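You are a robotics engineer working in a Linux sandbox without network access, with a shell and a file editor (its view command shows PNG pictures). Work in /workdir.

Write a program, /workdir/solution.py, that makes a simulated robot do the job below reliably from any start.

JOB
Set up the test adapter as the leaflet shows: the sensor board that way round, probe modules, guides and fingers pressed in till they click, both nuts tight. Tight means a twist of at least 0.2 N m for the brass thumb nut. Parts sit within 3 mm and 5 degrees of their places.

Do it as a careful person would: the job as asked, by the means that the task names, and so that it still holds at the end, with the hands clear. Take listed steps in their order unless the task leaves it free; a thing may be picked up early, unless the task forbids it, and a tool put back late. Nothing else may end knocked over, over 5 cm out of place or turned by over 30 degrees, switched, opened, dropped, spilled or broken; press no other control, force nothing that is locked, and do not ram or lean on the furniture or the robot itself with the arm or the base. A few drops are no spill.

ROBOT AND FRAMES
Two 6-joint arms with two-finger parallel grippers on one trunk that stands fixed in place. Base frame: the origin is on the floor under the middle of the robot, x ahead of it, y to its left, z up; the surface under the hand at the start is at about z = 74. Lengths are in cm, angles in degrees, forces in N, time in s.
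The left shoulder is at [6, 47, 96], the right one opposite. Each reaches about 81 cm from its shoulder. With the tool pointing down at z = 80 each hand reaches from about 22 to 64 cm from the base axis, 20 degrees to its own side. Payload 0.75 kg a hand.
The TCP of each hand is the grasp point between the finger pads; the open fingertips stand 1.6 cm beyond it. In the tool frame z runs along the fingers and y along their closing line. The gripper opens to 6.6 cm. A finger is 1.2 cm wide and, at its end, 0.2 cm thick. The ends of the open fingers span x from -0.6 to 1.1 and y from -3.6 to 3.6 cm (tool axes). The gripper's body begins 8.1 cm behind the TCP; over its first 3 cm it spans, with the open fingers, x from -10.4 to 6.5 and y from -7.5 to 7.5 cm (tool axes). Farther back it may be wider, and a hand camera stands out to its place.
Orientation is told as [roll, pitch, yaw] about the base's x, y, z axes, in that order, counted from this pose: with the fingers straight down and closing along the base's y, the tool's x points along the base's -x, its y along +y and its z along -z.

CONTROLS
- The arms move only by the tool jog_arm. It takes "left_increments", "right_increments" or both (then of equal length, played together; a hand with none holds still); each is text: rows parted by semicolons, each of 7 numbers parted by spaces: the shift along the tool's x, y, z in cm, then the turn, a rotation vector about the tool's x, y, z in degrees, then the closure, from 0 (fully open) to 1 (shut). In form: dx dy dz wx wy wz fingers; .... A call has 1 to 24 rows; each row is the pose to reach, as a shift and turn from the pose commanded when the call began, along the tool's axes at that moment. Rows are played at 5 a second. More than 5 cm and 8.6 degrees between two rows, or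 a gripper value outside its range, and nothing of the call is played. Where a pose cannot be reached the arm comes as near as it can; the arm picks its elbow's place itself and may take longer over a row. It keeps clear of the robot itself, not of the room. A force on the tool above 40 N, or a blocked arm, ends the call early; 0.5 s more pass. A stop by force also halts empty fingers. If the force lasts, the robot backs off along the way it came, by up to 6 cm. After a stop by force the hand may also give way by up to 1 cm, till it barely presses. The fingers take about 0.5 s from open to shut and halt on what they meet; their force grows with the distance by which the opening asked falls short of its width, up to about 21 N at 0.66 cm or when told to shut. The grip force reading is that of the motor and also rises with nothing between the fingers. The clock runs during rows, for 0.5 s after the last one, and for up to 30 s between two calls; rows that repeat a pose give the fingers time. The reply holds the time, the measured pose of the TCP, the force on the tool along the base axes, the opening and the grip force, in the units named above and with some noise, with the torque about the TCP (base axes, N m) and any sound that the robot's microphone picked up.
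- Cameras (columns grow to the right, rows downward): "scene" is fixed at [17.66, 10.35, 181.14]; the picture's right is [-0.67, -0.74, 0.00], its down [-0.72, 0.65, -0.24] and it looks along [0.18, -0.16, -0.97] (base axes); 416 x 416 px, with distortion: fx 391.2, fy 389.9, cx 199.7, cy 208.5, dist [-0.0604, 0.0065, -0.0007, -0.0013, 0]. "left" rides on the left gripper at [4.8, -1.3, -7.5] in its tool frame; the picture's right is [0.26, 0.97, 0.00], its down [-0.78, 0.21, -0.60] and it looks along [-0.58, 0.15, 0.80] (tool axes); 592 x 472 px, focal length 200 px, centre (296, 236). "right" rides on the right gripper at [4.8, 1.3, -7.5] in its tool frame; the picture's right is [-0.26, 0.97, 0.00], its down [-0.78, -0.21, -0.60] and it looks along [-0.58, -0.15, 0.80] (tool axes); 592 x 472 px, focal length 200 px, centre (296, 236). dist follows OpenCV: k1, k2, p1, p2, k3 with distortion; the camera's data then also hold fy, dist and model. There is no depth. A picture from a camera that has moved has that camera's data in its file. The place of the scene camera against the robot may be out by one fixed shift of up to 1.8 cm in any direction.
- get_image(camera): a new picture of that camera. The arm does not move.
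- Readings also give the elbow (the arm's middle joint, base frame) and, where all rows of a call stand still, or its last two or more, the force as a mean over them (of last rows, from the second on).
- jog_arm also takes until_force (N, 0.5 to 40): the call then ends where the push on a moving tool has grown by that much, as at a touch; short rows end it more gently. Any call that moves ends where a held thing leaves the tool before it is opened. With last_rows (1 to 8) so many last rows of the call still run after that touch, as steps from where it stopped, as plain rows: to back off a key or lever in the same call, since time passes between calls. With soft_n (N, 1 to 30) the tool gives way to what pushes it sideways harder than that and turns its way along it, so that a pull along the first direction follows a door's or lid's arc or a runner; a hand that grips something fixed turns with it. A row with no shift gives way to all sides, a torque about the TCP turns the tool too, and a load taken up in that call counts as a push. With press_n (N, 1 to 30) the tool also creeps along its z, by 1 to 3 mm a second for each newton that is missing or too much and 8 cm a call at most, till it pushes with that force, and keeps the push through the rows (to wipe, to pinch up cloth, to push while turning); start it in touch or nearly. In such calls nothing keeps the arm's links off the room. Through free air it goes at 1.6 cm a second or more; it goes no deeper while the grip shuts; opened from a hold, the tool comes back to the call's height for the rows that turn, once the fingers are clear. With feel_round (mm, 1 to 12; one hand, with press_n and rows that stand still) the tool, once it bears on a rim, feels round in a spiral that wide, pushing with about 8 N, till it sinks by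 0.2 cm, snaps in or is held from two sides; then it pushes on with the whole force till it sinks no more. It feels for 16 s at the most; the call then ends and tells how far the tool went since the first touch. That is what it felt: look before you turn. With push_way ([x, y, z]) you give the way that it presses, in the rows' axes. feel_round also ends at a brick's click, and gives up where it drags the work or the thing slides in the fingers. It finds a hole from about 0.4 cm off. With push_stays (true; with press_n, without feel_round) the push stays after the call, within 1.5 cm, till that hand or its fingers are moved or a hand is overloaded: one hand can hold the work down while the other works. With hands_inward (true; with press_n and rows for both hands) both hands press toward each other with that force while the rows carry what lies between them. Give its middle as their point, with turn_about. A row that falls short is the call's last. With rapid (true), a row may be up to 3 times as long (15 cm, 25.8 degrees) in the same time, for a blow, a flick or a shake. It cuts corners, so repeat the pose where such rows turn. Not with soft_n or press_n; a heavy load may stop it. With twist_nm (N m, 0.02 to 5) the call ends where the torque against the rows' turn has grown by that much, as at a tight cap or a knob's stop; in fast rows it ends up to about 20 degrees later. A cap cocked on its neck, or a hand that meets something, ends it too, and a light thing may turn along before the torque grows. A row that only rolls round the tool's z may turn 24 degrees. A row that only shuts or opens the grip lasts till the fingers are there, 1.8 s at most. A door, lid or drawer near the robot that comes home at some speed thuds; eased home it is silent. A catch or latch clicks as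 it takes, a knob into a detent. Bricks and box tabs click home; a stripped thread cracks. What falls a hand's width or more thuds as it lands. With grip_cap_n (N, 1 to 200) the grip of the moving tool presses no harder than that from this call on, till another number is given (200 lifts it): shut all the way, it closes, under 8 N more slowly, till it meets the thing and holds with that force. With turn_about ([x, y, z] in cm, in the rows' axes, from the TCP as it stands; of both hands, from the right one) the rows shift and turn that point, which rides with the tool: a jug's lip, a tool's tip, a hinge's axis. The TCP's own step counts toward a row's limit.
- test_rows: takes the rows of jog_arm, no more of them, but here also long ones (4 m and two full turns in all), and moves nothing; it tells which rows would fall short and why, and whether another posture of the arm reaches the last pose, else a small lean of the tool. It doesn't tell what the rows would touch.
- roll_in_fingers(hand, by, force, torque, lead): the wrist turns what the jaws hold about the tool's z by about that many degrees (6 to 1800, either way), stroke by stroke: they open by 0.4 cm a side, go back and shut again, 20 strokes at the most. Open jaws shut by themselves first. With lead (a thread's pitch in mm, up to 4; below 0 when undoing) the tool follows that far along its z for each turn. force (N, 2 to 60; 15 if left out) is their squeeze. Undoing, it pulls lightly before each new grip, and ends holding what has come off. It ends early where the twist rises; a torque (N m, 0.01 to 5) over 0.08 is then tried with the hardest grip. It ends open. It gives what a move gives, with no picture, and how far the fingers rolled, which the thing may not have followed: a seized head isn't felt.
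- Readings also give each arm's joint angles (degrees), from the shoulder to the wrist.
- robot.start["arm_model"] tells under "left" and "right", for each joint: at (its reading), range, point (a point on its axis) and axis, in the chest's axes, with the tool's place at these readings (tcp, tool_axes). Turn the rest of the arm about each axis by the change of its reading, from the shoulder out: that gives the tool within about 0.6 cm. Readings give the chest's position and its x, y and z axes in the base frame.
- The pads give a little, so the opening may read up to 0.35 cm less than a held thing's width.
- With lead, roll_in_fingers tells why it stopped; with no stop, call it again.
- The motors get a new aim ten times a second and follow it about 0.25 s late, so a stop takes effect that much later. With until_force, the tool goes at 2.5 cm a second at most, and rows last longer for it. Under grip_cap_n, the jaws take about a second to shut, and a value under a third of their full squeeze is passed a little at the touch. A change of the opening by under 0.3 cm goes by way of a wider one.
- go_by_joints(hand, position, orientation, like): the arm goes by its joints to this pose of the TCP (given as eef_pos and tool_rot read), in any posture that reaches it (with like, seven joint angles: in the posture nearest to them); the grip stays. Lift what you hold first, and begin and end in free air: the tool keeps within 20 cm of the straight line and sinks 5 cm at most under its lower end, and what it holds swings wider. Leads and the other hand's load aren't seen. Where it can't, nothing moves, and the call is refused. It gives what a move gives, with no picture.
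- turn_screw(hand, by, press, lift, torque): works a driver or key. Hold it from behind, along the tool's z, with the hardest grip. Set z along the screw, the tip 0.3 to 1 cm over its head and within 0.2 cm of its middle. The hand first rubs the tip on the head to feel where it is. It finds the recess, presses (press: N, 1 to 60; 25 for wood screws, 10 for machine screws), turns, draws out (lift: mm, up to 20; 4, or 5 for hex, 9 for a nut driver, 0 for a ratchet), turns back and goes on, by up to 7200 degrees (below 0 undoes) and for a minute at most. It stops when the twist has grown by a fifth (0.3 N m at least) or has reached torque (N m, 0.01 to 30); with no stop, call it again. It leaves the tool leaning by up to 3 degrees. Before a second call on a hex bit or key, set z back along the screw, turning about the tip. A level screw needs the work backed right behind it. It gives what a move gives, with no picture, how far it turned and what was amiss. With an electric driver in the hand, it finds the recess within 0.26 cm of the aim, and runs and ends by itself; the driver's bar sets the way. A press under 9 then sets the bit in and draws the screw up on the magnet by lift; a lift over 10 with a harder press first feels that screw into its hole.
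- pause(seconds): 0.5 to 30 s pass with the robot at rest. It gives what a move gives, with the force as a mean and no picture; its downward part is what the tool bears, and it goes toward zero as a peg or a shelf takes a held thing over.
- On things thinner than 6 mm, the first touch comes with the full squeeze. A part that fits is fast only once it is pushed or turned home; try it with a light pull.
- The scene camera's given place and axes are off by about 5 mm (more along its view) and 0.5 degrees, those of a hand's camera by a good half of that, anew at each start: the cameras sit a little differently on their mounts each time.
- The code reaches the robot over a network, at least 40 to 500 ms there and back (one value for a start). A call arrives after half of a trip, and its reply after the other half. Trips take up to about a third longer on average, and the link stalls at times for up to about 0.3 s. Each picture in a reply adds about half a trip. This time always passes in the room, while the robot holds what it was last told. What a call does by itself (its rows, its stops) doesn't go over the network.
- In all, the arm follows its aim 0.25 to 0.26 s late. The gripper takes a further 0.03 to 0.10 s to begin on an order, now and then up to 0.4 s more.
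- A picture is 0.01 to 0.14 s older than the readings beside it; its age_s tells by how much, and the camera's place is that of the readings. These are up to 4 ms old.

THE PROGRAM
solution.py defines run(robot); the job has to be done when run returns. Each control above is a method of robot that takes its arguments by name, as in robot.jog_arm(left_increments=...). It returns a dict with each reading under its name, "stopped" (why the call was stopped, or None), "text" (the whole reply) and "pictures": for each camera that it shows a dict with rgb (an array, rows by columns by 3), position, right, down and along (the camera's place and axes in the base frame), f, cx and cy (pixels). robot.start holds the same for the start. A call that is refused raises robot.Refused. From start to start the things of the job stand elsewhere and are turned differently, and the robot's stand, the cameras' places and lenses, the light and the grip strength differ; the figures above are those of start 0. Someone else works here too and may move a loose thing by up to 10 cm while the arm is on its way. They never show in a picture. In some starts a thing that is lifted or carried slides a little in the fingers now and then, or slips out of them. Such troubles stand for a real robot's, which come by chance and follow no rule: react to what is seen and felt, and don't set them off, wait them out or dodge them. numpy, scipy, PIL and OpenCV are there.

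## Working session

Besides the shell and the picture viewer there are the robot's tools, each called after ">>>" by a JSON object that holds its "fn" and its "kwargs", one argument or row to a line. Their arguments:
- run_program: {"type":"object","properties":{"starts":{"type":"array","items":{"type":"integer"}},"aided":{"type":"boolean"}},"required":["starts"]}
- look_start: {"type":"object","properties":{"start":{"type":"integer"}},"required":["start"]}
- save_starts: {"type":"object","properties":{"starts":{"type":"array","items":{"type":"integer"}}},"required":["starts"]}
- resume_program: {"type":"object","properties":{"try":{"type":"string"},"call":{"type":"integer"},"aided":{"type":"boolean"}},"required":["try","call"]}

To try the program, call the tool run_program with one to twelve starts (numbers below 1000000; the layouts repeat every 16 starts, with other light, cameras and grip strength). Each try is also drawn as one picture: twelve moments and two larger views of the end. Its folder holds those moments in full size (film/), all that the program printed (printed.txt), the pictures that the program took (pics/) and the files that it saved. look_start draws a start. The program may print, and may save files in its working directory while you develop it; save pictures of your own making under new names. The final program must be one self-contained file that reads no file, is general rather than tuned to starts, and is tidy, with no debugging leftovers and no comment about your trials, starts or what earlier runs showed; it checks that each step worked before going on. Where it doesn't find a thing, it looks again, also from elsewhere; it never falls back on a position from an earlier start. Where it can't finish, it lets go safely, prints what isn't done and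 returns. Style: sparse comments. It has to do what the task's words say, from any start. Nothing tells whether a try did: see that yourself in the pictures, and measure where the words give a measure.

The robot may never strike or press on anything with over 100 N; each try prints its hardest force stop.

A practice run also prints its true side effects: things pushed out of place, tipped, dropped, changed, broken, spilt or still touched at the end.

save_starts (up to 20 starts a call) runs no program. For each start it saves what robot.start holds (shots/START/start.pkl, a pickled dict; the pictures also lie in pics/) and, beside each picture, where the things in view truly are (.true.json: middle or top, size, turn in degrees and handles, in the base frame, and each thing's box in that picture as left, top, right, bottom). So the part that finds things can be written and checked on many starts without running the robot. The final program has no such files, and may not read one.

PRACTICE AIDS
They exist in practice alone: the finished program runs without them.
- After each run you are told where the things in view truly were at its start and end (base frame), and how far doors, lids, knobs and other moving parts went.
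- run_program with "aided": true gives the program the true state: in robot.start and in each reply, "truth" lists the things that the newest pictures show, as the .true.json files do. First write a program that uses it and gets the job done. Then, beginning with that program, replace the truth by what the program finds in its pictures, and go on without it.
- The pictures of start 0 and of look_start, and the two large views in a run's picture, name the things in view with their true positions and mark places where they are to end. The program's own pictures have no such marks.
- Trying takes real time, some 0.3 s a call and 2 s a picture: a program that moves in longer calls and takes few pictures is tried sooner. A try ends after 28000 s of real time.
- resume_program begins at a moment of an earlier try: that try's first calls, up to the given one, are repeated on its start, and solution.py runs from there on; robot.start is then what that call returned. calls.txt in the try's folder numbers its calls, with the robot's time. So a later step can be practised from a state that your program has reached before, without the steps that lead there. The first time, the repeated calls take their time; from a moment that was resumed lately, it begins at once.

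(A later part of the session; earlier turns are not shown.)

```bash
cd /workdir; cat src/d_parts.py src/e_plan.py
```

```text
# ----------------------------------------------------------------- the parts
# Each frame has x across the thing, y along it to the left, and z = 0 at the face it rests on.

STUD, STUD_TOP = 9.5, 8.4
SHORT, PLATE, TALL, BRIDGE = 1.8, 0.8, 3.0, 1.0


def base_shape():
    shape = Shape().box((0, 0), (8.97, 22.92), -2.2, 0, foot=0, sides=0.4)
    for k in range(6):
        shape.rect((0, (2.5 - k) * 1.9), (2.01, 1.23), 0, 0.7)
    for i in (-1, 1):
        shape.drum((0, i * STUD), 0.395, 0, 6.5, top=0, foot=0.5).drum((0, i * STUD), 0.36, 6.5, STUD_TOP, foot=0)
        shape.box((0, i * 12.57), (2.38, 2.2), -2.2, -1.7, foot=0, sides=0)
    return shape


def module_shape():
    shape = Shape().box((0, 0), (2.59, 1.49), 0, 1.39, top=0.5).box((0, 0), (1.8, 1.0), -0.67, 0, top=0)
    return shape.solid((0, 0), (1.6, 0.6), 1.39, 2.5)


def guide_shape():
    shape = Shape().solid((0, 0), (3.2, 1.2), 0, 1.06).solid((0, 0), (3.2, 0.46), 0, 1.6)
    shape.box((0, 0), (2.0, 0.6), -0.6, 0, top=0)
    outline = [(-0.6, 0), (-0.6, 1.06), (-0.23, 1.6), (0.23, 1.6), (0.6, 1.06), (0.6, 0)]
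    for k, (y, z) in enumerate(outline):
        shape.line((-1.6, y, z), (1.6, y, z), 1.0 if z < 0.5 else 0.6)
        for x in (-1.6, 1.6):
            shape.line((x, y, z), (x, *outline[k - 1]))
    return shape


def sleeve_shape(height):
    return Shape().drum((0, 0), 0.88, 0, height).ring((0, 0), 0.455, height, 0.6)


def nut_shape():
    return Shape().drum((0, 0), 1.25, 0.4, 1.4).drum((0, 0), 0.75, 0, 0.4, 0, 0, 0).ring((0, 0), 0.42, 1.4, 0.6)


def carrier_shape():
    shape = Shape().box((0, 0), (5.57, 21.6), 0, PLATE, foot=0.6).rect((0, 0), (3.08, 11.58), PLATE)
    shape.boxes.clear()
    for i in (-1, 1):
        shape.solid((0, i * 8.28), (5.6, 5.04), 0, PLATE).solid((i * 2.17, 0), (1.26, 12.0), 0, PLATE)
        shape.rect((0, i * 6.83), (2.05, 0.7), PLATE).ring((0, i * STUD), 0.46, PLATE)
        shape.line((i * 2.81, -6.1, 1.25), (i * 2.81, 6.1, 1.25), 0.4).solid((i * 2.6, 0), (0.4, 12.3), PLATE, 1.2)
    return shape


def board_shape():
    shape = Shape().box((0, 0), (4.6, 12.4), 0, 0.16, foot=0.3, sides=0)
    return shape.box((0, 0), (2.39, 3.0), 0.16, 1.56, foot=0.6).box((0, -5.42), (3.17, 0.79), 0.16, 1.16)


def bridge_shape():
    shape = Shape().box((0, 0), (3.6, 21.6), 0, BRIDGE, foot=0.6)
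    for y, radius in ((-STUD, 0.43), (-4.2, 0.32), (0, 0.32), (4.2, 0.32), (STUD, 0.43)):
        shape.ring((0, y), radius, BRIDGE)
    return shape


def pin_shape(length):
    shape = Shape().drum((0, 0), 0.78, 0, 1.4, foot=0.7).drum((0, 0), 0.28, 0.55 - length, 0, top=0, foot=0)
    return shape.drum((0, 0), 0.1, -length, 0.55 - length, top=0, sides=2.0, foot=1.0, flare=0.18)


def tray_shape():
    return Shape().box((0, 0), (9.97, 17.95), 0, 1.2, foot=0.6)


def block_shape():
    return Shape().box((0, 0), (5.0, 12.0), 0, 4.2, foot=0.6)


def leaflet_shape():
    shape = Shape()
    for k in range(3):
        shape.solid((0.4 + 3.5 * k, 0), (0.6, 42), 7 * k, 7 * k + 7)
    return shape


# ------------------------------------------------------------ grips and room

PAD = np.array([0.5, 0.0, 1.3])
TIP_CORNERS = np.array([(-0.6, 0.0, 1.66), (1.1, 0.0, 1.66)])
HEELS, TRUNK = np.array([(-11.5, 0.0, -13.7), (0.0, 0.0, -HAND)]), 20.5


def hull(points):
    return np.asarray(points), np.unique(ConvexHull(points).equations.round(5), axis=0)


FINGER = [hull(np.vstack([corners((-0.6, 1.1), (0, 0.22), (1.66,)), corners((-2.8, 2.5), (0.4, 2.95), (-4.3, -5.9))])),
          hull(SLIDE)]
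BODY = [hull(corners(*span)) for span in (
    ((-2.3, 2.1), (-7.6, 7.6), (-9.9, -7.3)), ((2.0, 6.6), (0.1, 2.9), (-9.4, -6.8)),
    ((-4.0, 3.2), (-3.4, 3.4), (-23.0, -9.8)), ((-11.5, -4.0), (-2.5, 2.5), (-13.7, -9.3)))]


def skin(shape):
    """Points on the edges and faces of a shape's solids."""
    if not hasattr(shape, 'skin'):
        points = []
        for low, high in shape.boxes:
            for axis in range(3):
                for step in (0.2, 0.7):
                    spans = [np.linspace(a, b, int((b - a) / step) + 2) if (k == axis) == (step < 0.5) else (a, b)
                             for k, (a, b) in enumerate(zip(low, high))]
                    points.append(corners(*spans))
        for x, y, z0, z1, r in shape.drums:
            turn = np.linspace(0, 2 * np.pi, int(r * 20) + 4)
            points += [np.c_[x + r * np.cos(turn), y + r * np.sin(turn), np.full(len(turn), z)]
                       for z in np.linspace(z0, z1, int((z1 - z0) / 0.35) + 2)]
        shape.skin = np.vstack(points)
    return shape.skin


def distance_to(shape, points):
    nearest = np.full(len(points), np.inf)
    for low, high in shape.boxes:
        nearest = np.minimum(nearest, np.maximum(low - points, points - high).max(1))
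    for x, y, z0, z1, r in shape.drums:
        aside = np.hypot(points[:, 0] - x, points[:, 1] - y) - r
        nearest = np.minimum(nearest, np.max([aside, z0 - points[:, 2], points[:, 2] - z1], 0))
    return nearest


class Room:
    """The solids of some things and the table, to keep the hand clear of."""

    def __init__(self, placed):
        self.placed = placed
        self.points = np.vstack([np.zeros((1, 3))] + [apply(T, skin(shape)) for shape, T in placed])

    def clearance(self, side, T, width):
        """How far the fingers and the hand's body are from the nearest solid."""
        local = apply(inv(T), self.points)
        local = local[(np.abs(local[:, 1]) < 10) & (np.abs(local[:, 0] + 2.5) < 11.5) & (local[:, 2] < 4)]
        near = local[(np.abs(local[:, 0]) < 4) & (local[:, 2] > -9)]
        near[:, 1] = np.abs(near[:, 1]) - width / 2
        back = local[local[:, 2] < -4] * [1, -1 if side == 'left' else 1, 1]
        fingers, body = (min([3.0] + [(points @ faces[:, :3].T + faces[:, 3]).max(1).min() for _, faces in hulls
                                      if len(points)]) for points, hulls in ((near, FINGER), (back, BODY)))
        tips = apply(T, np.vstack([on_finger(FINGER[0][0], width, sign) for sign in (-1, 1)]))
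        for shape, pose in self.placed:
            if norm(pose[:2, 3] - T[:2, 3]) < 16:
                fingers = min(fingers, distance_to(shape, apply(inv(pose), tips)).min())
        mirrored = np.vstack([points for points, _ in BODY]) * [1, -1 if side == 'left' else 1, 1]
        return min(fingers, tips[:, 2].min() - TABLE), min(body, apply(T, mirrored)[:, 2].min() - TABLE)

    def distance(self, shape, T):
        """How far a shape at that pose is from the nearest solid."""
        near = self.points[np.abs(self.points - T[:3, 3]).max(1) < np.abs(skin(shape)).max() * 1.5 + 5]
        return min(5.0, distance_to(shape, apply(inv(T), near)).min()) if len(near) else 5.0


class Grip:
    """A way to hold a thing: the tool's pose in the thing's frame, and the width between the pads.

    A canted grip leans across the fingers too, to reach farther; level is the same grip without that.
    In a rough grip the thing may turn any way.
    """

    def __init__(self, point, floor, heading, tilt, width, cost, back=0.0, cant=0):
        R = rot(rz(heading)[:, 0] * cant) @ leaning(heading, tilt)
        place = point - (R @ PAD + back * rz(heading)[:, 0])[:2]
        self.pose = frame(np.r_[place, floor - abs(cant) / 55 - (TIP_CORNERS @ R.T)[:, 2].min()], R)
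        self.heading, self.tilt, self.width, self.cant = heading, tilt, width, cant
        self.cost, self.cornered, self.rough = cost + (tilt / 45) ** 4 + abs(cant) / 8, heading % 90 != 0, False
        self.level = Grip(point, floor, heading, tilt, width, cost, back) if cant else self


def grips(floor, heading, width, cost=0.0, point=(0.0, 0.0), back=0.0, tilts=range(15, 56, 4), cant=0):
    """Grips at all tilts; floor is the height of the fingers' lowest corner."""
    return [Grip(np.array(point), floor, heading, tilt, width, cost, back, cant) for tilt in tilts]


def rough_grips(shape, rest):
    """Grips from all sides and at all heights, on a thing that lies in that way."""
    points, found = apply(rest.pose, skin(shape)), []
    for floor in np.arange(0.15, max(points[:, 2].max() - 1.0, 0.2), 1.3):
        for heading in range(0, 360, 12):
            width = 2 * np.abs(points[points[:, 2] > floor] @ rz(heading)[:, 1]).max()
            for cant in (0, -14, 14) if width < OPEN - 1 else ():
                found += grips(floor + abs(cant) * (1 + width / 2) / 55, heading, width, floor, tilts=range(7, 64, 8), cant=cant)
    for grip in found:
        grip.pose, grip.rough, grip.level = inv(rest.pose) @ grip.pose, True, grip
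    return found


def strain(arm, T):
    """How awkward a pose is for the arm; endless where it is out of reach."""
    if not 20 < norm(wrist_of(arm.side, T)) < 62.5 or np.hypot(*apply(T, HEELS)[:, :2].T).min() < TRUNK:
        return np.inf
    q = arm.joints(T)
    margin = np.minimum(q - LIMITS[:, 0], LIMITS[:, 1] - q).min()
    if margin < 0:
        return np.inf
    return (max(0, 40 - q[2]) / 10) ** 2 + (max(0, 20 - abs(q[4])) / 10) ** 2 + max(0, 1 - margin / 5) \
        + (q[3] / 130) ** 2 + (q[5] / 170) ** 2


def tightness(fingers, body):
    if fingers < -0.1 or body < 0.3:
        return np.inf
    return 4 * max(0, 0.3 - fingers) + 15 * max(0, -fingers) + 2 * max(0, 1.2 - body) ** 2


def stance(arm, turns, pose, grip, room, spare, rise, bound=np.inf, pivot=0.0):
    """The cheapest tool pose for this grip on a thing at that pose, with its cost; the thing may pivot that much."""
    poses = [pose @ turn @ grip.pose for turn in turns]
    best = bound, None
    for cost, T in sorted(((strain(arm, T), T) for T in poses), key=lambda option: option[0]):
        if cost >= best[0]:
            break
        cost = max(cost, strain(arm, shifted(T, rise * UP)))
        cost += min(2.0, strain(arm, T @ frame(PAD, ry(pivot)) @ frame(-PAD))) if pivot else 0
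        cost += tightness(*room.clearance(arm.side, T, grip.width + spare)) if cost < best[0] else 0
        best = (cost, T) if cost < best[0] else best
    return best if best[1] is not None else (np.inf, None)


# --------------------------------------------------------- kinds and their seats

class Rest:
    """A way for a thing to lie; pose leads from a level frame on its support to the thing's own."""

    def __init__(self, pose, spots, grips, span, steady=True):
        self.pose, self.spots, self.grips, self.span, self.steady = pose, spots, grips, span, steady


class Kind:
    """A sort of part: its shape, the turns that leave it the same, and the ways it can lie, upright first."""

    def __init__(self, name, shape, spots, grips=(), turns=(0, 180), steady=True):
        self.name, self.shape, self.turns = name, shape, [frame(turn=rz(angle)) for angle in turns]
        self.round, self.foot = len(turns) > 2, -skin(shape)[:, 2].min()
        span = 0 if self.round else 360 // len(turns)
        self.rests = [Rest(frame(self.foot * UP), [(colour, points + self.foot * UP, weight)
                                                   for colour, points, weight in spots], grips, span, steady)]

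    def fallen(self, colour, size, turns, details=None):
        """Adds the ways in which a small part of that body size may lie after a fall; details colour its other solids."""
        self.paint = list(zip((colour,) + (details or 2 * (colour,)), solids(self.shape)))
        for turn in turns:
            middle = turn @ (0, 0, size[2] / 2)
            pose = frame(np.r_[-middle[:2], -(skin(self.shape) @ turn.T)[:, 2].min()], turn)
            extent, height = np.abs(turn @ size), middle[2] + pose[2, 3]
            inverted, own = turn[2, 2] < -0.5, []
            for heading in (0, 90, 180, 270):
                endwise = abs(rz(heading)[:, 1] @ turn[:, 2]) > 0.5
                width = np.ptp(skin(self.shape)[:, 2]) if endwise else np.abs(rz(heading)[:, 1]) @ extent
                if not (endwise and self.round):
                    own += grips(max(0.12, height - 0.8), heading, width, 2.0 * endwise,
                                 tilts=range(-15, 35, 12) if endwise else range(-50, 56, 7))
            for grip in own:
                grip.pose = inv(pose) @ grip.pose
            self.rests.append(Rest(pose, blob(colour, extent[:2], height), own,
                                   0 if inverted and self.round else 180 if inverted else 360, not inverted))
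        return self


class Thing:
    """A part on the table; astray tells that it isn't where pose says, and fumbles how often it got away from a grip."""

    def __init__(self, kind, pose, holder=None):
        self.kind, self.pose, self.holder, self.rest = kind, pose, holder, kind.rests[0]
        self.astray, self.done, self.fumbles = False, False, 0


def blob(colour, size, z):
    """The coloured spots of a small part."""
    around = rim((0, 0), np.add(size, 1.7), z)
    return [(colour, patch((0, 0), np.multiply(size, 0.85), z), 2.0), (colour, around, -1.0), ('mat', around, 0.5)]


def slab(colour, size, z, inner=None):
    """The coloured spots of a large part."""
    inner = patch((0, 0), size, z, (3, 10)) if inner is None else inner
    return [(colour, inner, 2.0), ('mat', rim((0, 0), np.add(size, 2.2), z / 2, 24), 1.0)]


ROUND = range(-180, 180, 12)
ON_SIDE, ON_END, INVERTED = rx(90), ry(90), rx(180)
POCKETS = corners((-2.9, 2.9), (7.2, 2.4, -2.4, -7.2), (1.2,))
STANDS = corners((0,), (4.5, 0, -4.5), (4.2,))

LEAFLET = Kind('leaflet', leaflet_shape(), [
    ('white', patch((2.5, 0), (3, 40), 0, (3, 16)), 2.0), ('mat', patch((-1.2, 0), (0, 40), 0, (1, 16)), 1.5),
    ('mat', corners((1.0,), (-24, -23, 23, 24), (0,)), 0.7)], turns=(0,))
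BASE = Kind('base', base_shape(), [('grey', patch((0, 0), (9, 23), 0, (4, 10)), 2.0),
                                   ('mat', rim((0, 0), np.array([11.5, 25.5]), -1, 24), 1.5)])
TRAY = Kind('tray', tray_shape(), slab('black', (10, 18), 1.2, np.vstack([
    patch((0, 0), (0, 18), 1.2, (1, 8)), patch((0, 0), (10, 14.4), 1.2, (4, 3))])))
STAND = Kind('finger stand', block_shape(), slab('black', (5.8, 12.8), 4.0, corners((-1.8, 1.8), range(-5, 6, 2), (3.6,)))
             + [('black', STANDS + 1.3 * UP, -0.4)])
CARRIER = Kind('carrier', carrier_shape(), slab('white', (5.6, 21.6), PLATE, np.vstack([
    corners((-1.9, 0, 1.9), (-10, -8.3, -6.6, 6.6, 8.3, 10), (PLATE,)), corners((-2.2, 2.2), range(-4, 5, 2), (PLATE,))]))
    + [('white', patch((0, 0), (0, 10), 0.4, (1, 5)), -0.7)],
    grips(0.1, 0, 5.04, point=(0, 8.28)) + grips(0.1, 0, 5.04, point=(0, -8.28)))
BOARD = Kind('sensor board', board_shape(), [
    ('green', corners((-1.5, 0, 1.5), (-3.7, -2.5, 2.3, 3.8, 5.3), (0.16,)), 2.0),
    ('green', rim((0, 0), np.array([6.2, 14]), 0), -1.0), ('white', patch((0, 0), (2, 2.6), 1.5, (2, 2)), 0.5),
    ('blue', patch((0, -5.4), (3, 0), 1, (3, 1)), 1.0)],
    sum((grips(0.4, heading + half, width, cost) for half in (0, 180)
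         for heading, width, cost in ((0, 3.0, 0), (90, 2.4, 0), (38.6, 3.84, 0.5), (-38.6, 3.84, 0.5))), []), (0,))
BAR = Kind('bar', bridge_shape(), slab('brown', (3.6, 21.6), BRIDGE),
           sum((grips(0.1, 90, 3.6, 0.3 * s, (0, -s)) for s in (0, 2, 3, 4, 6)), [])
           + sum((grips(0.1, 90, 3.7, tilts=range(-15, 46, 10), cant=cant) for cant in (0, -7, 7, -13, 13, -19, 19)), []))
MODULE_GRIPS = grips(1.6, 0, 0.6, back=-0.1) + grips(1.6, 90, 1.6, 2.5, back=-0.2) \
    + grips(1.6, 64, 1.7, 1.5, back=-0.2) + grips(1.6, -64, 1.7, 1.5, back=-0.2)
RED, BLUE, YELLOW = (Kind(colour + ' probe module', module_shape(), blob(colour, (2.6, 1.5), 0.7), MODULE_GRIPS)
                     .fallen(colour, (2.6, 1.5, 1.4), (ON_SIDE, ON_END, INVERTED), ('black', None))
                     for colour in ('red', 'blue', 'yellow'))
GUIDE = Kind('guide', guide_shape(), blob('black', (3.2, 1.2), 0.7), grips(0.15, 0, 1.2) + grips(0.2, 90, 3.2)
             + grips(0.15, 69.6, 3.39, 0.5) + grips(0.15, -69.6, 3.39, 0.5)).fallen('black', (3.2, 1.2, 1.2), (ON_SIDE, ON_END))
SHORT_SLEEVE = Kind('short sleeve', sleeve_shape(SHORT), blob('black', (1.7, 1.7), 0.9), grips(0.4, 0, 1.76),
                    ROUND).fallen('black', (1.76, 1.76, SHORT), (ON_SIDE,))
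TALL_SLEEVE = Kind('tall sleeve', sleeve_shape(TALL), [
    ('grey', rim((0, 0), np.full(2, 1.1), TALL, 8), 2.0), ('grey', rim((0, 0), np.full(2, 3.4), TALL), -1.0),
    ('mat', rim((0, 0), np.full(2, 4.4), 1.5), 0.5)], grips(1.3, 0, 1.76), ROUND).fallen('grey', (1.76, 1.76, TALL), (ON_SIDE,))
NUT = Kind('nut', nut_shape(), blob('yellow', (2.3, 2.3), 0.9), grips(0.3, 0, 2.5), ROUND) \
    .fallen('yellow', (2.5, 2.5, 1.4), (ON_SIDE, INVERTED))
WHITE_PIN, ORANGE_PIN = (Kind(name + ' finger', pin_shape(length), blob(colour, (1.5, 1.5), 0.9), grips(0.25, 0, 1.6), ROUND, False)
                         .fallen(colour, (1.6, 1.6, 1.4), (ON_SIDE, INVERTED))
                         for name, colour, length in (('white', 'grey', 3.8), ('orange', 'orange', 2.4)))


class Seat:
    """A part's place on the base plate.

    The part may first touch at entry above it, is led down by reach from there, and is in its hole once it
    has sunk by depth. The fingers need room down to release above the seat. Host is the part that has the
    hole. The hand aims by beyond past the hole's middle, and still pushes with keep while the fingers open.
    """

    def __init__(self, kind, y, z, way, entry, reach, depth, release=0.0, host=None, beyond=0.0, keep=3.5):
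        self.kind, self.pose, self.way, self.host = kind, frame((0, y, z)), way, host
        self.entry, self.reach, self.depth, self.release = entry, reach, depth, release
        self.beyond, self.keep, self.thing, self.filled, self.strokes = beyond, keep, None, False, []


def leaflet_steps():
    deck, top = SHORT + PLATE, SHORT + PLATE + TALL + BRIDGE
    return [
        [Seat(kind, (2.5 - k) * 1.9, 0, 'click', 0.7, 0.1, 0.22, beyond=0.13, keep=-1.5)
         for k, kind in enumerate((RED, BLUE, YELLOW, YELLOW, RED, BLUE))],
        [Seat(SHORT_SLEEVE, y, 0, 'slip_on', STUD_TOP, 0.6, 0.35, 0.1) for y in (-STUD, STUD)],
        [Seat(CARRIER, 0, SHORT, 'span', STUD_TOP - SHORT, 0.5, 0.3, 0.3)],
        [Seat(GUIDE, y, deck, 'click', 0.6, 0.1, 0.22, host=CARRIER) for y in (-6.83, 6.83)],
        [Seat(BOARD, 0, deck, 'slip_on', 1.15, 0.6, 0.35, host=CARRIER)],
        [Seat(TALL_SLEEVE, y, deck, 'slip_on', STUD_TOP - deck, 0.6, 0.35, 0.1) for y in (-STUD, STUD)],
        [Seat(BAR, 0, top - BRIDGE, 'span', STUD_TOP - top + BRIDGE, 0.5, 0.3, 0.3)],
        [Seat(NUT, y, top, 'slip_on', STUD_TOP - top, 0.6, 0.3, 0.8) for y in (-STUD, STUD)],
        [Seat(kind, y, top, 'click', kind.foot, 0.6, 0.4, host=BAR)
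         for kind, y in ((WHITE_PIN, 4.2), (ORANGE_PIN, 0), (WHITE_PIN, -4.2))]]
```

```bash
cd /workdir; cat src/g_hands.py
```

```text
# ------------------------------------------------------- picking and carrying

class Hold:
    """A planned or made grip on a thing; pose is the thing's in the tool's frame, and goal where it is to go.

    With a rest, the goal is a place on the table on the way; without, it is the seat in the base plate's frame.
    """

    def __init__(self, arm, thing, grip, source, goal, rest=None):
        self.arm, self.thing, self.grip, self.source, self.goal, self.rest = arm, thing, grip, source, goal, rest
        self.pose, self.anchor, self.turned, self.tries, self.rough = inv(grip.pose), None, 0.0, 0, grip.rough

    @property
    def place(self):
        return self.arm.pose @ self.pose

    @property
    def empty(self):
        return self.arm.width < max(self.grip.width - 0.9, 0.2)

    def tool(self, T):
        return T @ inv(self.pose)


class Hands(Bench):
    """Chooses grips, picks things up and puts them down."""

    def stances(self, thing, pose, grips, spare, rise, pivot=0.0):
        """For each arm and grip that suit the thing at that pose: the cost, the tool's pose and no rest."""
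        room = Room(self.placed(thing) + [(thing.kind.shape, pose)])
        found = {(arm, grip): stance(arm, thing.kind.turns[:1 if grip.rough else None], pose, grip, room, spare, rise, pivot=pivot)
                 for arm in self.arms for grip in grips}
        return {key: (cost + key[1].cost, T, None) for key, (cost, T) in found.items() if T is not None}

    def cheapest(self, thing, pose, ends, bound=np.inf):
        """Of the grips that suit the end of a move, the best for the thing at that pose too: its cost and the move."""
        room, best = Room(self.placed(thing) + [(thing.kind.shape, pose)]), (bound, None)
        for (arm, grip), (cost, there, rest) in sorted(ends.items(), key=lambda item: item[1][0]):
            if cost < best[0]:
                more, here = stance(arm, thing.kind.turns, pose, grip, room, 1.2, 4, best[0] - cost)
                if here is not None:
                    best = cost + more, Hold(arm, thing, grip, here, there @ inv(grip.level.pose), rest)
        return best if best[1] else (np.inf, None)

    def free_places(self, thing, rest):
        """Poses on the bare mat, well clear of the other things."""
        room, poses = Room(self.placed(thing)), []
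        outline = apply(rest.pose, skin(thing.kind.shape)[::7]) * [1, 1, 0]
        outline = np.vstack([outline + step for step in corners((-1.5, 1.5), (-1.5, 1.5), (0,))])
        for place in corners(np.arange(29, 52, 4.4), np.arange(-30, 31, 5), (TABLE,)):
            for yaw in range(0, max(rest.span, 1), 30):
                level = frame(place, rz(yaw))
                if apply(level, outline)[:, 0].min() > 23 and tint(self.scene, 'mat', apply(level, outline)[None])[0] > 0.9 \
                        and room.distance(thing.kind.shape, level @ rest.pose) > 3.5:
                    poses.append(level @ rest.pose)
        return poses

    def relay(self, thing, onward, bounds):
        """Ends of moves on the table, for the arms and grips in bounds, from which the onward moves can be made.

        onward holds the ends of these for each way to lie; an end has to cost less than its bound.
        """
        ends, bounds, base = {}, dict(bounds), self.rig.base()
        for rest in [rest for rest in onward if rest.steady and onward[rest] and bounds]:
            for pose in self.free_places(thing, rest):
                more = 0.02 * (norm(gap(pose, thing.pose)[:2]) + norm(gap(pose, base)[:2]))
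                more += self.cheapest(thing, pose, onward[rest], max(bounds.values()) - more)[0]
                room = Room(self.placed(thing) + [(thing.kind.shape, pose)])
                for (arm, grip), bound in bounds.items():
                    if more + grip.cost < bound:
                        cost, T = stance(arm, thing.kind.turns, pose, grip.level, room, 1.2, 4, bound - more - grip.cost)
                        if T is not None:
                            ends[arm, grip] = more + grip.cost + cost, T, rest
                            bounds[arm, grip] = ends[arm, grip][0] - 0.1
            if ends:
                break
        return ends

    def salvage(self, thing):
        """A move by any grip, for a thing that lies awkwardly; it has no goal yet."""
        found = self.stances(thing, thing.pose, rough_grips(thing.kind.shape, thing.rest), 0.6, 4)
        if not found:
            raise Halt('no grip gets at the %s' % thing.kind.name)
        (arm, grip), (_, T, _) = min(found.items(), key=lambda item: item[1][0] + 0.3 * item[0][1].width)
        dbg('salvage', arm.side, grip.heading, grip.tilt, grip.width)
        return Hold(arm, thing, grip, T, None, thing.rest)

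    def plan(self, thing, seat):
        """The next move of a thing: to its seat, or else to a place on the table from which it can go on."""
        if thing.fumbles > 1 and thing.holder is None and thing.kind not in TOPS:
            return self.salvage(thing)
        base, rests = self.rig.base(), thing.kind.rests
        goal = base @ shifted(seat.pose, seat.release * UP)

        def at_seat(rest):
            return self.stances(thing, goal, [grip for grip in rest.grips if not grip.cant], 0.3,
                                seat.entry + 2 - seat.release, 5.0 * (seat.way == 'click'))

        cost, hold = self.cheapest(thing, thing.pose, at_seat(thing.rest))
        dbg('plan', thing.kind.name, 'direct %.2f' % cost, hold and (hold.arm.side, hold.grip.heading, hold.grip.tilt))
        if hold:
            hold.goal = shifted(inv(base) @ hold.goal, -seat.release * UP)
        if cost < 4.3:
            return hold
        bound, onward = np.clip(cost - 2.5, 4.3, 25), {rest: at_seat(rest) for rest in rests}
        if not any(onward.values()):
            raise Halt('no hand gets to the seat of the %s' % thing.kind.name)
        starts = {key: bound - start[0] + key[1].cost
                  for key, start in self.stances(thing, thing.pose, thing.rest.grips, 1.2, 4).items()}
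        hold = self.cheapest(thing, thing.pose, self.relay(thing, onward, starts))[1] or hold
        for rest in [rest for rest in [thing.rest] + rests[1:2] if rest.steady and starts]:
            if hold is None:
                ends = self.relay(thing, onward, {(arm, grip): 16 for arm in self.arms for grip in rest.grips})
                hold = self.cheapest(thing, thing.pose, self.relay(thing, {rest: ends}, starts))[1]
        if hold is None:
            return self.salvage(thing)
        dbg(hold.rest and say('  staged', rests.index(hold.rest), hold.arm.side, hold.grip.heading, hold.grip.tilt, hold.grip.cant, hold.goal[:3, 3], '%.0f' % yaw_of(hold.goal @ inv(hold.rest.pose))))
        return hold

    def opening(self, arm, T, widths, margin):
        """The widest of these openings at which the fingers have room."""
        room, widths = Room(self.placed()), np.minimum(widths, OPEN)
        clear = np.array([room.clearance(arm.side, T, width)[0] for width in widths])
        return widths[clear >= min(margin, clear[0] - 0.03)].max()

    def pick(self, hold, lift):
        arm, thing, grip = hold.arm, hold.thing, hold.grip
        own, T = inv(thing.pose) @ hold.source, hold.source
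        width = self.opening(arm, T, grip.width + np.array([1.2, 1.7, 2.2]) - 0.6 * grip.rough, 0.4)
        thing.fumbles += 1
        self.widen(arm, width)
        for _ in range(2):
            self.go(arm, shifted(T, 4 * UP))
            if not grip.rough:
                self.sight(arm, thing)
            T, before = thing.pose @ own, T
            if norm(gap(before, T)[:2]) < 0.9:
                break
        if strain(arm, T) == np.inf or min(Room(self.placed()).clearance(arm.side, T, width - 0.2)) < -0.25:
            raise Halt('the %s needs another grip' % thing.kind.name)
        arm.slide(arm.hover(T, PAD, 1.8, 0.16))
        arm.fingers(0, 4)
        dbg('grip', '%.2f of %.2f' % (arm.width, grip.width), gap(T, arm.pose))
        if grip.rough and arm.width > 0.3:
            grip.width = arm.width + 0.2
        if not -0.38 < arm.width - grip.width < 0.25:
            thing.astray = arm.width < 0.5 or thing.holder is None
            self.misses.append((thing.rest, thing.pose))
            arm.fingers(width)
            raise Halt('the grip on the %s went wrong' % thing.kind.name)
        hold.pose = shifted(inv(grip.pose), (apply(inv(arm.pose) @ T, PAD) - PAD) * [1, 0, 1])
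        self.hold, thing.holder, thing.fumbles = hold, None, 0
        arm.move(shifted(arm.pose, lift * UP), 1.5)
        if self.inspect(arm.look()) < (0.25 if thing.kind in TOPS or thing.kind is GUIDE else 0.42):
            hold.rough, hold.goal, hold.rest = True, None, thing.rest

    def inspect(self, view):
        """Measures how the thing sits between the pads, where it can slide and pivot; returns how well that was seen."""
        hold, pad = self.hold, frame(PAD)
        if hold.empty:
            raise Halt('the %s has left the fingers' % hold.thing.kind.name)
        if hold.rough:
            return 1.0
        own = hold.grip.pose @ pad
        step = between(pad, hold.pose @ own) * [1, 0, 1, 0, 1, 0]
        step[:3] = step[:3] if hold.anchor is None else hold.anchor
        prior = nudge(pad, step) @ inv(own)

        def measure(slide, pivot, twist=0.25):
            cov = np.linalg.inv(carried(spread(slide, 0.03, slide, twist, pivot, twist), inv(pad) @ prior))
            cov[4:, 4:] += np.diag([(hold.grip.cant / 2) ** 2, 4.0 * hold.grip.cornered])
            return locate(view, hold.thing.kind.shape, hold.arm.pose @ prior, np.linalg.inv(cov), self.placed())

        fit = first = measure(*((0.14, 1.5) if hold.anchor is None else (0.06, 4.0)))
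        for play in ((0.4, 10.0), (0.25, 15.0, 6.0), (0.5, 30.0)):
            other = measure(*play)
            fit = other if other.share > fit.share + 0.1 and other.count > fit.count else fit
            if fit.share > 0.62:
                break
        hold.pose = inv(hold.arm.pose) @ fit.pose
        step = between(pad, hold.pose @ own)
        hold.turned = norm(step[3:])
        if fit is not first or hold.anchor is None:
            hold.anchor = step[:3] * [1, 0, 1]
        dbg('  held %.2f %.2f n %d' % (first.share, fit.share, fit.count), step, hold.arm.width, snap('held', view, [(hold.thing.kind.shape, fit.pose)]))
        return fit.share

    def let_go(self, pose):
        """Opens the fingers as far as there is room and draws the hand back; the thing is then at that pose."""
        hold, arm = self.hold, self.hold.arm
        width = self.opening(arm, arm.pose, hold.grip.width + np.array([0.5, 0.8, 1.1, 1.4]), 0.15)
        arm.fingers(width)
        dbg('  release %.2f %.2f' % (width, arm.width))
        if arm.width > width + 0.15:
            arm.fingers(arm.width + 0.4)
        hold.thing.pose, hold.thing.rest, self.hold = pose, hold.rest or hold.thing.kind.rests[0], None
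        away = shifted(arm.pose, 2 * UP - 2 * arm.pose[:3, 2])
        try:
            arm.move(away, 1.5)
        except Halt:  # the robot may halt as the fingers lose touch with the thing
            arm.move(away, 1.5)

    def put_down(self):
        """Sets the held thing on the table: level, or as it hangs if it has turned too far in the fingers."""
        hold, arm = self.hold, self.hold.arm

        def on_table():
            planned, T = hold.goal @ hold.grip.level.pose, hold.tool(hold.goal)
            if hold.grip.cant or strain(arm, T) > strain(arm, planned) + 3 or norm(gap(planned, T)[3:]) > 15:
                T = planned
            lowest = apply(T, np.vstack([TIP_CORNERS, apply(hold.pose, skin(hold.thing.kind.shape))]))[:, 2].min()
            return shifted(T, (TABLE - lowest) * UP)

        self.go(arm, shifted(on_table(), 2.5 * UP))
        self.inspect(arm.look())
        arm.slide(arm.hover(on_table(), PAD, 0.8, 0.4) + 0.12)
        dbg('put', gap(arm.pose, on_table()), arm.reply[arm.side + '_ft_force'])
        askew = norm(gap(hold.goal, hold.place)[3:5]) > 20 + abs(hold.grip.cant)
        hold.thing.astray = askew or hold.rough or not hold.rest.steady
        self.let_go(shifted(hold.goal, (hold.place - hold.goal)[:3, 3] * [1, 1, 0]))

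    def set_aside(self):
        """Puts the held thing on the table, where the hand can get at it again with ease."""
        hold, room = self.hold, Room(self.placed())
        handy, kind = sided(hold.arm.side, frame((38, -14, TABLE))), hold.thing.kind
        for rest in [hold.rest] if hold.rough else sorted(kind.rests, key=lambda rest: not rest.steady):
            for pose in sorted(self.free_places(hold.thing, rest), key=lambda T: norm(gap(T, handy)[:2])):
                T = stance(hold.arm, kind.turns, pose, hold.grip.level, room, 1.2, 4, 2.5, 10.0)[1]
                if T is not None:
                    hold.goal, hold.rest = T @ inv(hold.grip.level.pose), rest
                    return self.put_down()
        raise Halt('there is no room for the %s' % kind.name)

    def recover(self):
        """Brings the hand into free air after a mishap; returns whether it has lost or given up what it held."""
        arm, hold = self.active, self.hold
        if arm is None:
            return False
        arm.take(self.robot.pause(seconds=1.0))
        if hold and hold.empty:
            hold.thing.pose, hold.thing.astray, self.hold = hold.place, True, None
        if hold is None and arm.closure == 1 and arm.width > 0.4:
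            arm.fingers(arm.width + 1)
        on_stud = self.hold and norm(hold.place[:2, 3] - self.rig.base()[:2, 3]) < 11
        rise = self.rig.base()[2, 3] + STUD_TOP + hold.thing.kind.foot + 1.2 - hold.place[2, 3] if on_stud else 0
        try:
            arm.move(shifted(arm.pose, np.clip(max(rise, 83 - arm.pose[2, 3]), 1.5, 11) * UP), 1.2)
        except Halt:
            if self.hold is None:
                raise
            hold.thing.astray = True
            self.let_go(hold.place)
        if self.hold:
            self.inspect(arm.look())
        return self.hold is not hold
```

```bash
cd /workdir; cat src/h_job.py
```

```text
# -------------------------------------------------------------------- the job

PROBES = ((0, 0), (0, 0), (-0.12, 0), (0.12, 0), (0, 0.12), (0, -0.12), (-0.24, 0), (0.24, 0), (0, 0.24), (0, -0.24))
NUDGES = ((4, 0), (7, 0), (6, 4), (6, -4), (8, 0))
SHOVES = ((4, 0), (7, 0), (10, 0), (10, -5), (13, 0), (13, 5), (13, -4), (16, 0), (16, 7), (16, -5), (20, 0), (20, -6))
NAIL = np.array([1.0, 0.0, 1.68])
PITCH, TIGHT = 0.125, 0.26
ATTEMPTS = 12


class Job(Hands):
    """Carries out the leaflet's steps."""

    def __init__(self, robot):
        super().__init__(robot)
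        self.mark = self.unheard = 0

    def clicked(self):
        """Whether the part in work has clicked and not come loose again."""
        return self.heard[self.mark:][-1:] == ['snap']

    def line_up(self, arm, view, seat):
        """The base plate's pose in this view, told by the part that has the seat's hole."""
        base = self.every(BASE)[0]
        T = self.rig.learn_base(arm, view, BASE.shape, self.in_view(base))
        T = self.rig.base() if T is None else T
        for thing in self.things:
            thing.pose = self.rig.base() @ inv(base.pose) @ thing.pose if thing.done else thing.pose
        base.pose = self.rig.base()
        dbg('  base', between(base.pose, T))
        if seat.host:
            host = self.every(seat.host)[0]
            own = inv(base.pose) @ host.pose
            fit = refine(view, host.kind.shape, T @ own, T @ own, spread(0.1, 0.1, 0.04, 0.15, 0.15, 0.3),
                         self.in_view(host), (4, 3, 2, 2))
            dbg('  host %.2f' % fit.share, between(T @ own, fit.pose))
            T = fit.pose @ inv(own) if fit.share > 0.4 else T
        return T

    def take_aim(self, seat):
        """Measures the held part and its seat in one picture; returns the part's goal."""
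        view = self.hold.arm.look()
        goal = self.line_up(self.hold.arm, view, seat) @ self.hold.goal
        self.inspect(view)
        return goal

    def offset(self, goal, point):
        return apply(self.hold.place, point) - apply(goal, point)

    def across(self, probe):
        """A level shift that is told outward from the shoulder and to the left of that."""
        out = self.hold.arm.outward(self.hold.arm.pose)
        return probe[0] * out + probe[1] * np.cross(UP, out)

    def enter(self, seat, foot, tipped=np.eye(4)):
        """Pecks with the part's foot till it sinks into its hole; returns the goal and the sideways aim."""
        hold, arm = self.hold, self.hold.arm
        self.go(arm, hold.tool(shifted(self.rig.base() @ hold.goal @ tipped, (seat.entry + 2) * UP)))
        goal = self.take_aim(seat)
        for k, probe in enumerate(PROBES):
            aside = self.across(probe) + seat.beyond * unit(arm.pose[:3, 2] * [1, 1, 0])
            T = hold.tool(shifted(goal @ tipped, aside + seat.entry * UP))
            if strain(arm, T) > 4 + strain(arm, goal @ hold.grip.pose) or hold.turned > (8 if hold.grip.cornered else 30):
                raise Halt('the %s has turned too far in the fingers' % seat.kind.name)
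            arm.slide(arm.hover(T, apply(hold.pose, foot), 0.6, 0.06) + seat.reach)
            dbg('land', probe, self.offset(goal, foot) - seat.entry * UP, arm.reply[arm.side + '_ft_force'][2], between(goal @ tipped, hold.place)[3:])
            q, on_aim = arm.q, norm((self.offset(goal, foot) - aside)[:2]) < 0.45
            for down, outward in NUDGES:
                if on_aim and self.offset(goal, foot)[2] > seat.entry - seat.depth:
                    arm.push(q, down, outward, apply(hold.place, foot))
                    on_aim = self.offset(goal, foot)[2] < seat.entry + 0.07 + 0.03 * k
                    dbg('   push', down, outward, self.offset(goal, foot) - seat.entry * UP, arm.reply[arm.side + '_ft_force'][2])
            felt, enough = seat.entry - self.offset(goal, foot)[2], seat.depth / (1 if seat.entry > 1 else 2)
            goal = self.take_aim(seat)
            seen, lean = self.offset(goal, foot), lean_of(inv(goal @ tipped) @ hold.place)
            dbg('   seen', seen - seat.entry * UP, 'lean %.1f' % lean)
            if self.clicked() or min(felt, (seat.entry - seen[2]) / 0.7) > enough and norm(seen[:2]) < 0.45 and lean < 7:
                return goal, seen * [1, 1, 0] / 2
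        raise Halt('the %s does not go into its hole' % seat.kind.name)

    def lower(self, seat, goal, aside, height):
        """Leads the held part down its studs or hole; where it catches, it is lifted a little and led down anew."""
        hold, arm = self.hold, self.hold.arm

        def above():
            return hold.place[2, 3] - goal[2, 3]

        for probe in PROBES[1:6]:
            if any(probe):
                arm.move(shifted(arm.pose, 0.7 * UP), 0.6)
            for h in np.linspace(above(), height, int(max(above() - height, 0) / 1.6) + 2)[1:]:
                arm.move(hold.tool(shifted(goal, aside + self.across(probe) + h * UP)), 0.6)
                dbg('  lower %.2f' % h, gap(goal, hold.place), arm.reply[arm.side + '_ft_force'])
                if above() - h + 0.05 * arm.reply[arm.side + '_ft_force'][2] > 0.85:
                    break
            if above() < height + 0.7 or self.clicked():
                return
        if above() > seat.entry - 0.6 or seat.way != 'span':
            raise Halt('the %s jams' % seat.kind.name)

    def bear(self, arm, shoves, travel, keep=3.5):
        """Pushes down, and to and fro, ever harder till it clicks or the hand has sunk that far; then eases off to keep."""
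        q, floor = arm.q, arm.pose[2, 3] - travel
        point = apply(arm.pose, PAD)
        for down, outward in shoves:
            if self.clicked() or arm.pose[2, 3] < floor:
                break
            arm.push(q, down, outward, point)
            dbg('   bear', down, outward, apply(arm.pose, PAD) - point, arm.reply[arm.side + '_ft_force'])
        arm.push(arm.q, keep, 0, point)

    def click(self, seat):
        """Pushes the part home; one that is down but silent is held askew, and rights itself in a loosened grip."""
        hold, arm = self.hold, self.hold.arm
        goal, aside = self.enter(seat, -seat.kind.foot * UP)
        if seat.entry > 1.5:
            self.lower(seat, goal, aside, 0.3)
        for loosen in (False, True):
            if loosen:
                dbg('  loosen', gap(goal, hold.place))
                arm.fingers(arm.width + 0.6)
                arm.fingers(0, 4)
            self.bear(arm, SHOVES[:len(SHOVES) if loosen else -2], hold.place[2, 3] - goal[2, 3] + 0.6, seat.keep)
            if self.clicked():
                return
            if hold.place[2, 3] - goal[2, 3] > (0.3 if seat.entry < 1 else 1.0):
                raise Halt('the %s does not go home' % seat.kind.name)

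    def slip_on(self, seat):
        self.lower(seat, *self.enter(seat, np.zeros(3)), seat.release)

    def span(self, seat):
        """Puts a plate on both studs: the hole near the hand first, then the far one."""
        hold, arm = self.hold, self.hold.arm
        side = 1 if apply(hold.grip.pose, PAD - (0, 0, 2))[1] > 0 else -1
        hinge = frame((0, side * STUD, 0))

        def tipped(lift, swing=0.0):
            return hinge @ frame(turn=rz(swing) @ rx(-side * lift)) @ inv(hinge)

        goal, aside = self.enter(seat, hinge[:3, 3], tipped(3))
        bias = 0.0
        for swing in (0, 0, 0.6, -0.6, 1.2, -1.2, 1.8, -1.8):
            arm.move(hold.tool(shifted(goal @ tipped(2.5, swing - bias), aside + (seat.entry - 0.7) * UP)), 0.5)
            arm.move(hold.tool(shifted(goal @ tipped(-0.3, swing - bias), aside + (seat.entry - 0.8) * UP)), 0.5)
            bias += 0.6 * (between(goal, hold.place)[5] - swing)
            goal = self.take_aim(seat)
            dbg('level', swing, '%.2f' % bias, self.offset(goal, hinge[:3, 3]) - seat.entry * UP, self.offset(goal, -hinge[:3, 3]) - seat.entry * UP)
            if self.offset(goal, -hinge[:3, 3])[2] < seat.entry - 0.4:
                return self.lower(seat, goal, aside, seat.release)
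        raise Halt('the %s does not go over the far stud' % seat.kind.name)

    def examine(self, seat):
        """Looks at a part that was let go over its seat; returns its pose in the seat's frame."""
        thing, arm = seat.thing, self.active
        if arm is None or norm(gap(arm.pose, thing.pose)[:2]) > 16:
            arm = self.vantage(thing.pose[:2, 3], 22.0)
        if arm is None:
            raise Halt('no camera gets a view of the %s' % thing.kind.name)
        view, least, thing.astray = arm.look(), 0.72 if thing.astray else 0.52, True
        goal = self.line_up(arm, view, seat) @ seat.pose
        goal = min((goal @ turn for turn in thing.kind.turns), key=lambda T: norm(between(T, thing.pose)[3:]))
        tip, turn = (1.5, 0.7) if thing.kind in TOPS else (3.0, 0.01 if thing.kind.round else 3.0)
        top = min(seat.entry + 0.3, gap(goal, thing.pose)[2] + (2.5 if thing.kind in TOPS else 0.9))
        tries = [(goal, 0.2)] + [(shifted(goal, h * UP), 0.35) for h in np.arange(0.5, top, 0.7)]
        if seat.entry < 1:
            tries += [(goal @ frame((0, 0, -0.2), rot(lean)) @ frame(0.7 * UP), 0.2)
                      for lean in ((11, 0, 0), (-11, 0, 0), (22, 0, 0), (-22, 0, 0), (0, 12, 0), (0, -12, 0))]
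        fits = [locate(view, thing.kind.shape, T, spread(0.1, 0.1, up, tip, tip, turn), self.placed()) for T, up in tries]
        fit = max(fits, key=lambda f: min(1.0, f.count / 8) * f.share + 0.07 * (f is fits[0])
                  + 0.2 * colour_match(view, thing, f.pose))
        dbg('examine', ['%.2f' % f.share for f in fits], '%d' % fit.count, 'tint %.2f' % colour_match(view, thing, fit.pose), between(goal, fit.pose), self.heard[self.mark:], snap('examine', view, [(thing.kind.shape, fit.pose)]))
        if fit.share + 0.4 * min(colour_match(view, thing, fit.pose), 0.5) < least:
            seat.filled = False
            raise Halt('the %s is not on its seat' % thing.kind.name)
        thing.pose, thing.astray = fit.pose, False
        return inv(goal) @ fit.pose

    def press(self, seat, spot):
        """Presses on a spot of a part with the shut fingers."""
        thing = seat.thing
        room, point, options = Room(self.placed(thing)), apply(thing.pose, spot), []
        for arm in self.arms:
            for heading in range(-180, 180, 15):
                for tilt in range(15, 48, 4):
                    R = leaning(heading, tilt)
                    T = frame(point - R @ NAIL, R)
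                    options.append((max(strain(arm, T), strain(arm, shifted(T, 2 * UP))) + (tilt / 35) ** 4
                                    + (arm is not self.active), arm, T))
        options = sorted(options, key=lambda option: option[0])[:40]
        cost, arm, T = min(((cost + tightness(*np.subtract(room.clearance(arm.side, shifted(T, -0.4 * UP), 0.0), 0.15)), arm, T)
                            for cost, arm, T in options), key=lambda option: option[0])
        dbg('press', arm.side, '%.2f' % cost, '%.0f %.0f' % (yaw_of(T @ frame(turn=DOWN)), 180 - lean_of(T)))
        if cost == np.inf:
            raise Halt('no finger gets to the %s' % thing.kind.name)
        self.widen(arm, 0.0)
        self.go(arm, shifted(T, 2.2 * UP))
        self.examine(seat)
        T = shifted(T, apply(thing.pose, spot) - point)
        if norm(apply(thing.pose, spot) - point) < 0.6:
            arm.slide(arm.hover(T, NAIL, 0.7, 0.12) + 0.1)
            dbg('  touch', gap(T, arm.pose), arm.reply[arm.side + '_ft_force'])
            self.bear(arm, SHOVES if seat.host is BAR else SHOVES[:3], 1.6)
        arm.move(shifted(arm.pose, 2 * UP - 1.5 * arm.pose[:3, 2]), 1.0)
        self.widen(arm, 3.0)

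    def finish(self, seat):
        """Checks a part that was let go, and presses it down where it has not clicked or hangs on a stud."""
        kind = seat.kind
        top = np.array([0.65 * kind.round * (seat.way != 'click'), 0, skin(kind.shape)[:, 2].max()])
        spots = [np.array([0, y, TOPS[kind]]) for y in (-7.7, 7.7)] if seat.way == 'span' else [top]
        for attempt in range(4):
            off = self.examine(seat)
            if kind is NUT:
                return self.tighten(seat)
            high = max(spots, key=lambda spot: apply(off, spot)[2])
            level = apply(off, high)[2] - high[2] < 0.25 and lean_of(off) < 4.5 + 3 * (kind not in TOPS)
            if self.clicked() if seat.way == 'click' else level and norm(off[:2, 3]) < 0.5:
                return
            if attempt == 3 or norm(off[:2, 3]) > 0.5 or seat.way == 'click' and not (seat.host and lean_of(off) < 12):
                break
            seat.filled = False
            self.press(seat, high)
            seat.filled = True
        seat.filled = False
        raise Halt('the %s does not sit right' % kind.name)

    def wrench(self, nut, low):
        """The arm and grip that turn a nut best, and the headings from and to which they can."""
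        room = Room(self.placed(nut))
        for limit, least in ((1.0, 45), (3.5, 20)):
            options = []
            for arm in self.arms:
                ahead = np.degrees(np.arctan2(*arm.outward(frame(low))[1::-1]))
                for grip in NUT.rests[0].grips[:7]:
                    good = [h for h in ahead + np.arange(-55, 56, 5)
                            if all(strain(arm, frame(low + up * UP, rz(h)) @ grip.pose) < limit for up in (-0.2, 1.2))
                            and min(room.clearance(arm.side, frame(low, rz(h)) @ grip.pose, 3.6)) > 0.2]
                    if good and least <= round(np.ptp(good)) < 5 * len(good):
                        options.append((np.ptp(good) - 2.5 * grip.tilt, arm, grip, good[-1], good[0]))
            if options:
                return max(options, key=lambda option: option[0])[1:]
        raise Halt('no hand can turn the nut')

    def tighten(self, seat):
        """Turns the nut down stroke by stroke, till the wrist has felt it tight on the bar in two of them."""
        nut, low = seat.thing, apply(self.rig.base(), seat.pose[:3, 3])
        arm, grip, first, last = self.wrench(nut, low)
        place, heights, twists = nut.pose[:3, 3].copy(), [], []
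        dbg('tighten', arm.side, grip.tilt, first, last)

        def tool(heading, up=0.0):
            return frame(place + up * UP, rz(heading)) @ grip.pose

        def arc(start, end, sink):
            path = [arm.q]
            for heading in np.linspace(start, end, int(abs(end - start) / 7.2) + 2)[1:]:
                path.append(arm.joints(tool(heading, -sink), path[-1]))
            return path[1:]

        self.widen(arm, 3.7)
        self.go(arm, tool(first, 2.5))
        for stroke in range(int(4500 / (first - last))):
            stalled = len(heights) > 6 and heights[-6] - place[2] < 0.08
            near = place[2] - low[2] < (0.5 if stalled else 0.27)
            if stroke % 3 == 0 or near:
                view = arm.look()
                low = apply(self.line_up(arm, view, seat), seat.pose[:3, 3])
                fit = locate(view, NUT.shape, frame(np.r_[low[:2], place[2]]), spread(0.06, 0.06, 0.15, 0.7, 0.7, 0.01))
                if fit.share > 0.45 and abs(fit.pose[2, 3] - place[2]) < 0.3:
                    place, nut.pose = np.r_[(low[:2] + fit.pose[:2, 3]) / 2, max(fit.pose[2, 3], low[2])], fit.pose
                dbg('stroke', stroke, 'h %.2f %.2f share %.2f' % (place[2] - low[2], fit.pose[2, 3] - low[2], fit.share), stroke % 9 or snap('nut', view, [(NUT.shape, fit.pose)]))
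            if stroke == 0:
                arm.slide(arm.hover(tool(first), PAD, 1.5, 0.15))
            heights.append(place[2])
            if len(heights) > 15 and heights[-15] - place[2] < 0.05:
                break
            steps, hard = np.linspace(first, last, int((first - last) / 14) + 2 if near else 2), 0
            for start, end in zip(steps, steps[1:]):
                arm.follow(arc(start, end, 0.12), 0.0 if start == first else None)
                if arm.width < 1.8:
                    raise Halt('the fingers miss the nut')
                twists.append(arm.reply[arm.side + '_moment'] @ arm.pose[:3, 2] / arm.pose[2, 2])
                hard += near and twists[-1] - min(np.median(twists), 0) > TIGHT
                dbg(near and say('    tw %.2f %d' % (twists[-1], hard), arm.width, arm.reply[arm.side + '_ft_force']))
                if hard > 1:
                    break
            seat.strokes.append(hard)
            if sum(seat.strokes[-3:]) > 2:
                arm.follow([arm.q], 3.7)
                return arm.move(shifted(arm.pose, 2 * UP - 2 * arm.pose[:3, 2]), 1.5)
            place[2] -= PITCH * (first - last) / 360 * (not near)
            arm.follow(arc(end, first, 0.0), 3.7)
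        raise Halt('the nut does not get tight')

    def fetch(self, seat):
        """Picks the seat's part up, by way of the table where it needs another hand or grip."""
        if seat.thing is None:
            spare = [thing for thing in self.every(seat.kind) if not thing.done]
            seat.thing = max(spare, key=lambda thing: thing.pose[1, 3] * np.sign(seat.pose[1, 3] + 0.1))
        thing = seat.thing
        for _ in range(6):
            if self.hold is None:
                for lost in (thing.holder, thing):
                    if lost and lost.astray:
                        self.find(lost)
                home = self.rig.base() @ seat.pose
                fitted = norm(gap(home, thing.pose)[:2]) < 1
                self.pick(self.plan(thing, seat), max(3.5, thing.kind.foot * bool(thing.holder) + 1.6,
                                                      fitted * (seat.entry + 1.5 + gap(thing.pose, home)[2])))
            if self.hold.rest is None:
                return
            if self.hold.goal is None:
                self.set_aside()
            else:
                self.put_down()
        raise Halt('the %s cannot be brought to its seat' % thing.kind.name)

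    def settle(self, seat):
        """Notes that a part is in its place."""
        seat.thing.done = True
        if seat.kind is not NUT:
            seat.thing.pose = min((self.rig.base() @ seat.pose @ turn for turn in seat.kind.turns),
                                  key=lambda T: norm(between(T, seat.thing.pose)[3:]))

    def install(self, seat):
        self.mark = len(self.heard)
        for attempt in range(ATTEMPTS):
            dbg('=====', seat.kind.name, seat.pose[:3, 3], 'attempt', attempt, 'call', self.robot.n)
            try:
                if attempt:
                    if self.recover():  # a part that got away over its seat may have fallen into place
                        seat.filled = norm(gap(self.rig.base() @ seat.pose, seat.thing.pose)[:2]) < 2.5
                    if self.hold and self.hold.rest is None and self.hold.tries > (not seat.kind.rests[0].steady):
                        self.set_aside()
                if not seat.filled:
                    self.fetch(seat)
                    self.mark, self.hold.tries = len(self.heard), self.hold.tries + 1
                    getattr(self, seat.way)(seat)
                    seat.filled = True
                    self.let_go(self.hold.place)
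                self.finish(seat)
                return self.settle(seat)
            except (Halt, self.robot.Refused, np.linalg.LinAlgError) as why:
                print('%s: %s' % (seat.kind.name, why))
                dbg('HALT', why)
        raise Halt('the %s could not be fitted' % seat.kind.name)

    def secure(self, seats):
        """Presses guides or fingers home again if fewer clicks hold than should; one that has come out is fitted anew."""
        fast = [seat for seat in seats if seat.way == 'click' and seat.thing and seat.thing.done]
        uppermost = BAR if self.every(BAR)[0].done else CARRIER

        def lacking():
            return len(fast) - self.heard.count('snap') + self.heard.count('pop') - self.unheard

        for seat in 2 * [seat for seat in reversed(fast) if seat.host is uppermost]:
            if lacking() > 0:
                dbg('===== secure guide', seat.pose[:3, 3], 'attempt 0 call', self.robot.n)
                try:
                    self.mark = len(self.heard)
                    self.press(seat, skin(seat.kind.shape)[:, 2].max() * UP)
                    self.settle(seat)
                except (Halt, self.robot.Refused) as why:
                    print(why)
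                    dbg('HALT', why)
                    self.recover()
                if not seat.filled:
                    seat.thing.done = False
                    self.install(seat)
        self.unheard += lacking()

    def withdraw(self):
        """Puts down what is held and takes the hands away."""
        for action in (self.recover, lambda: self.hold and self.set_aside(),
                       lambda: self.active and self.go(self.active, sided(self.active.side, ASIDE))):
            try:
                action()
            except (Halt, self.robot.Refused) as why:
                print(why)


def run(robot):
    job, seats = Job(robot), sum(leaflet_steps(), [])
    try:
        job.survey()
        for seat in seats:
            job.install(seat)
            job.secure(seats)
    except Exception as why:
        print('Stopped: %s. Not done: %s.' % (why, ', '.join(
            seat.kind.name for seat in seats if not (seat.thing and seat.thing.done))))
    job.withdraw()
```

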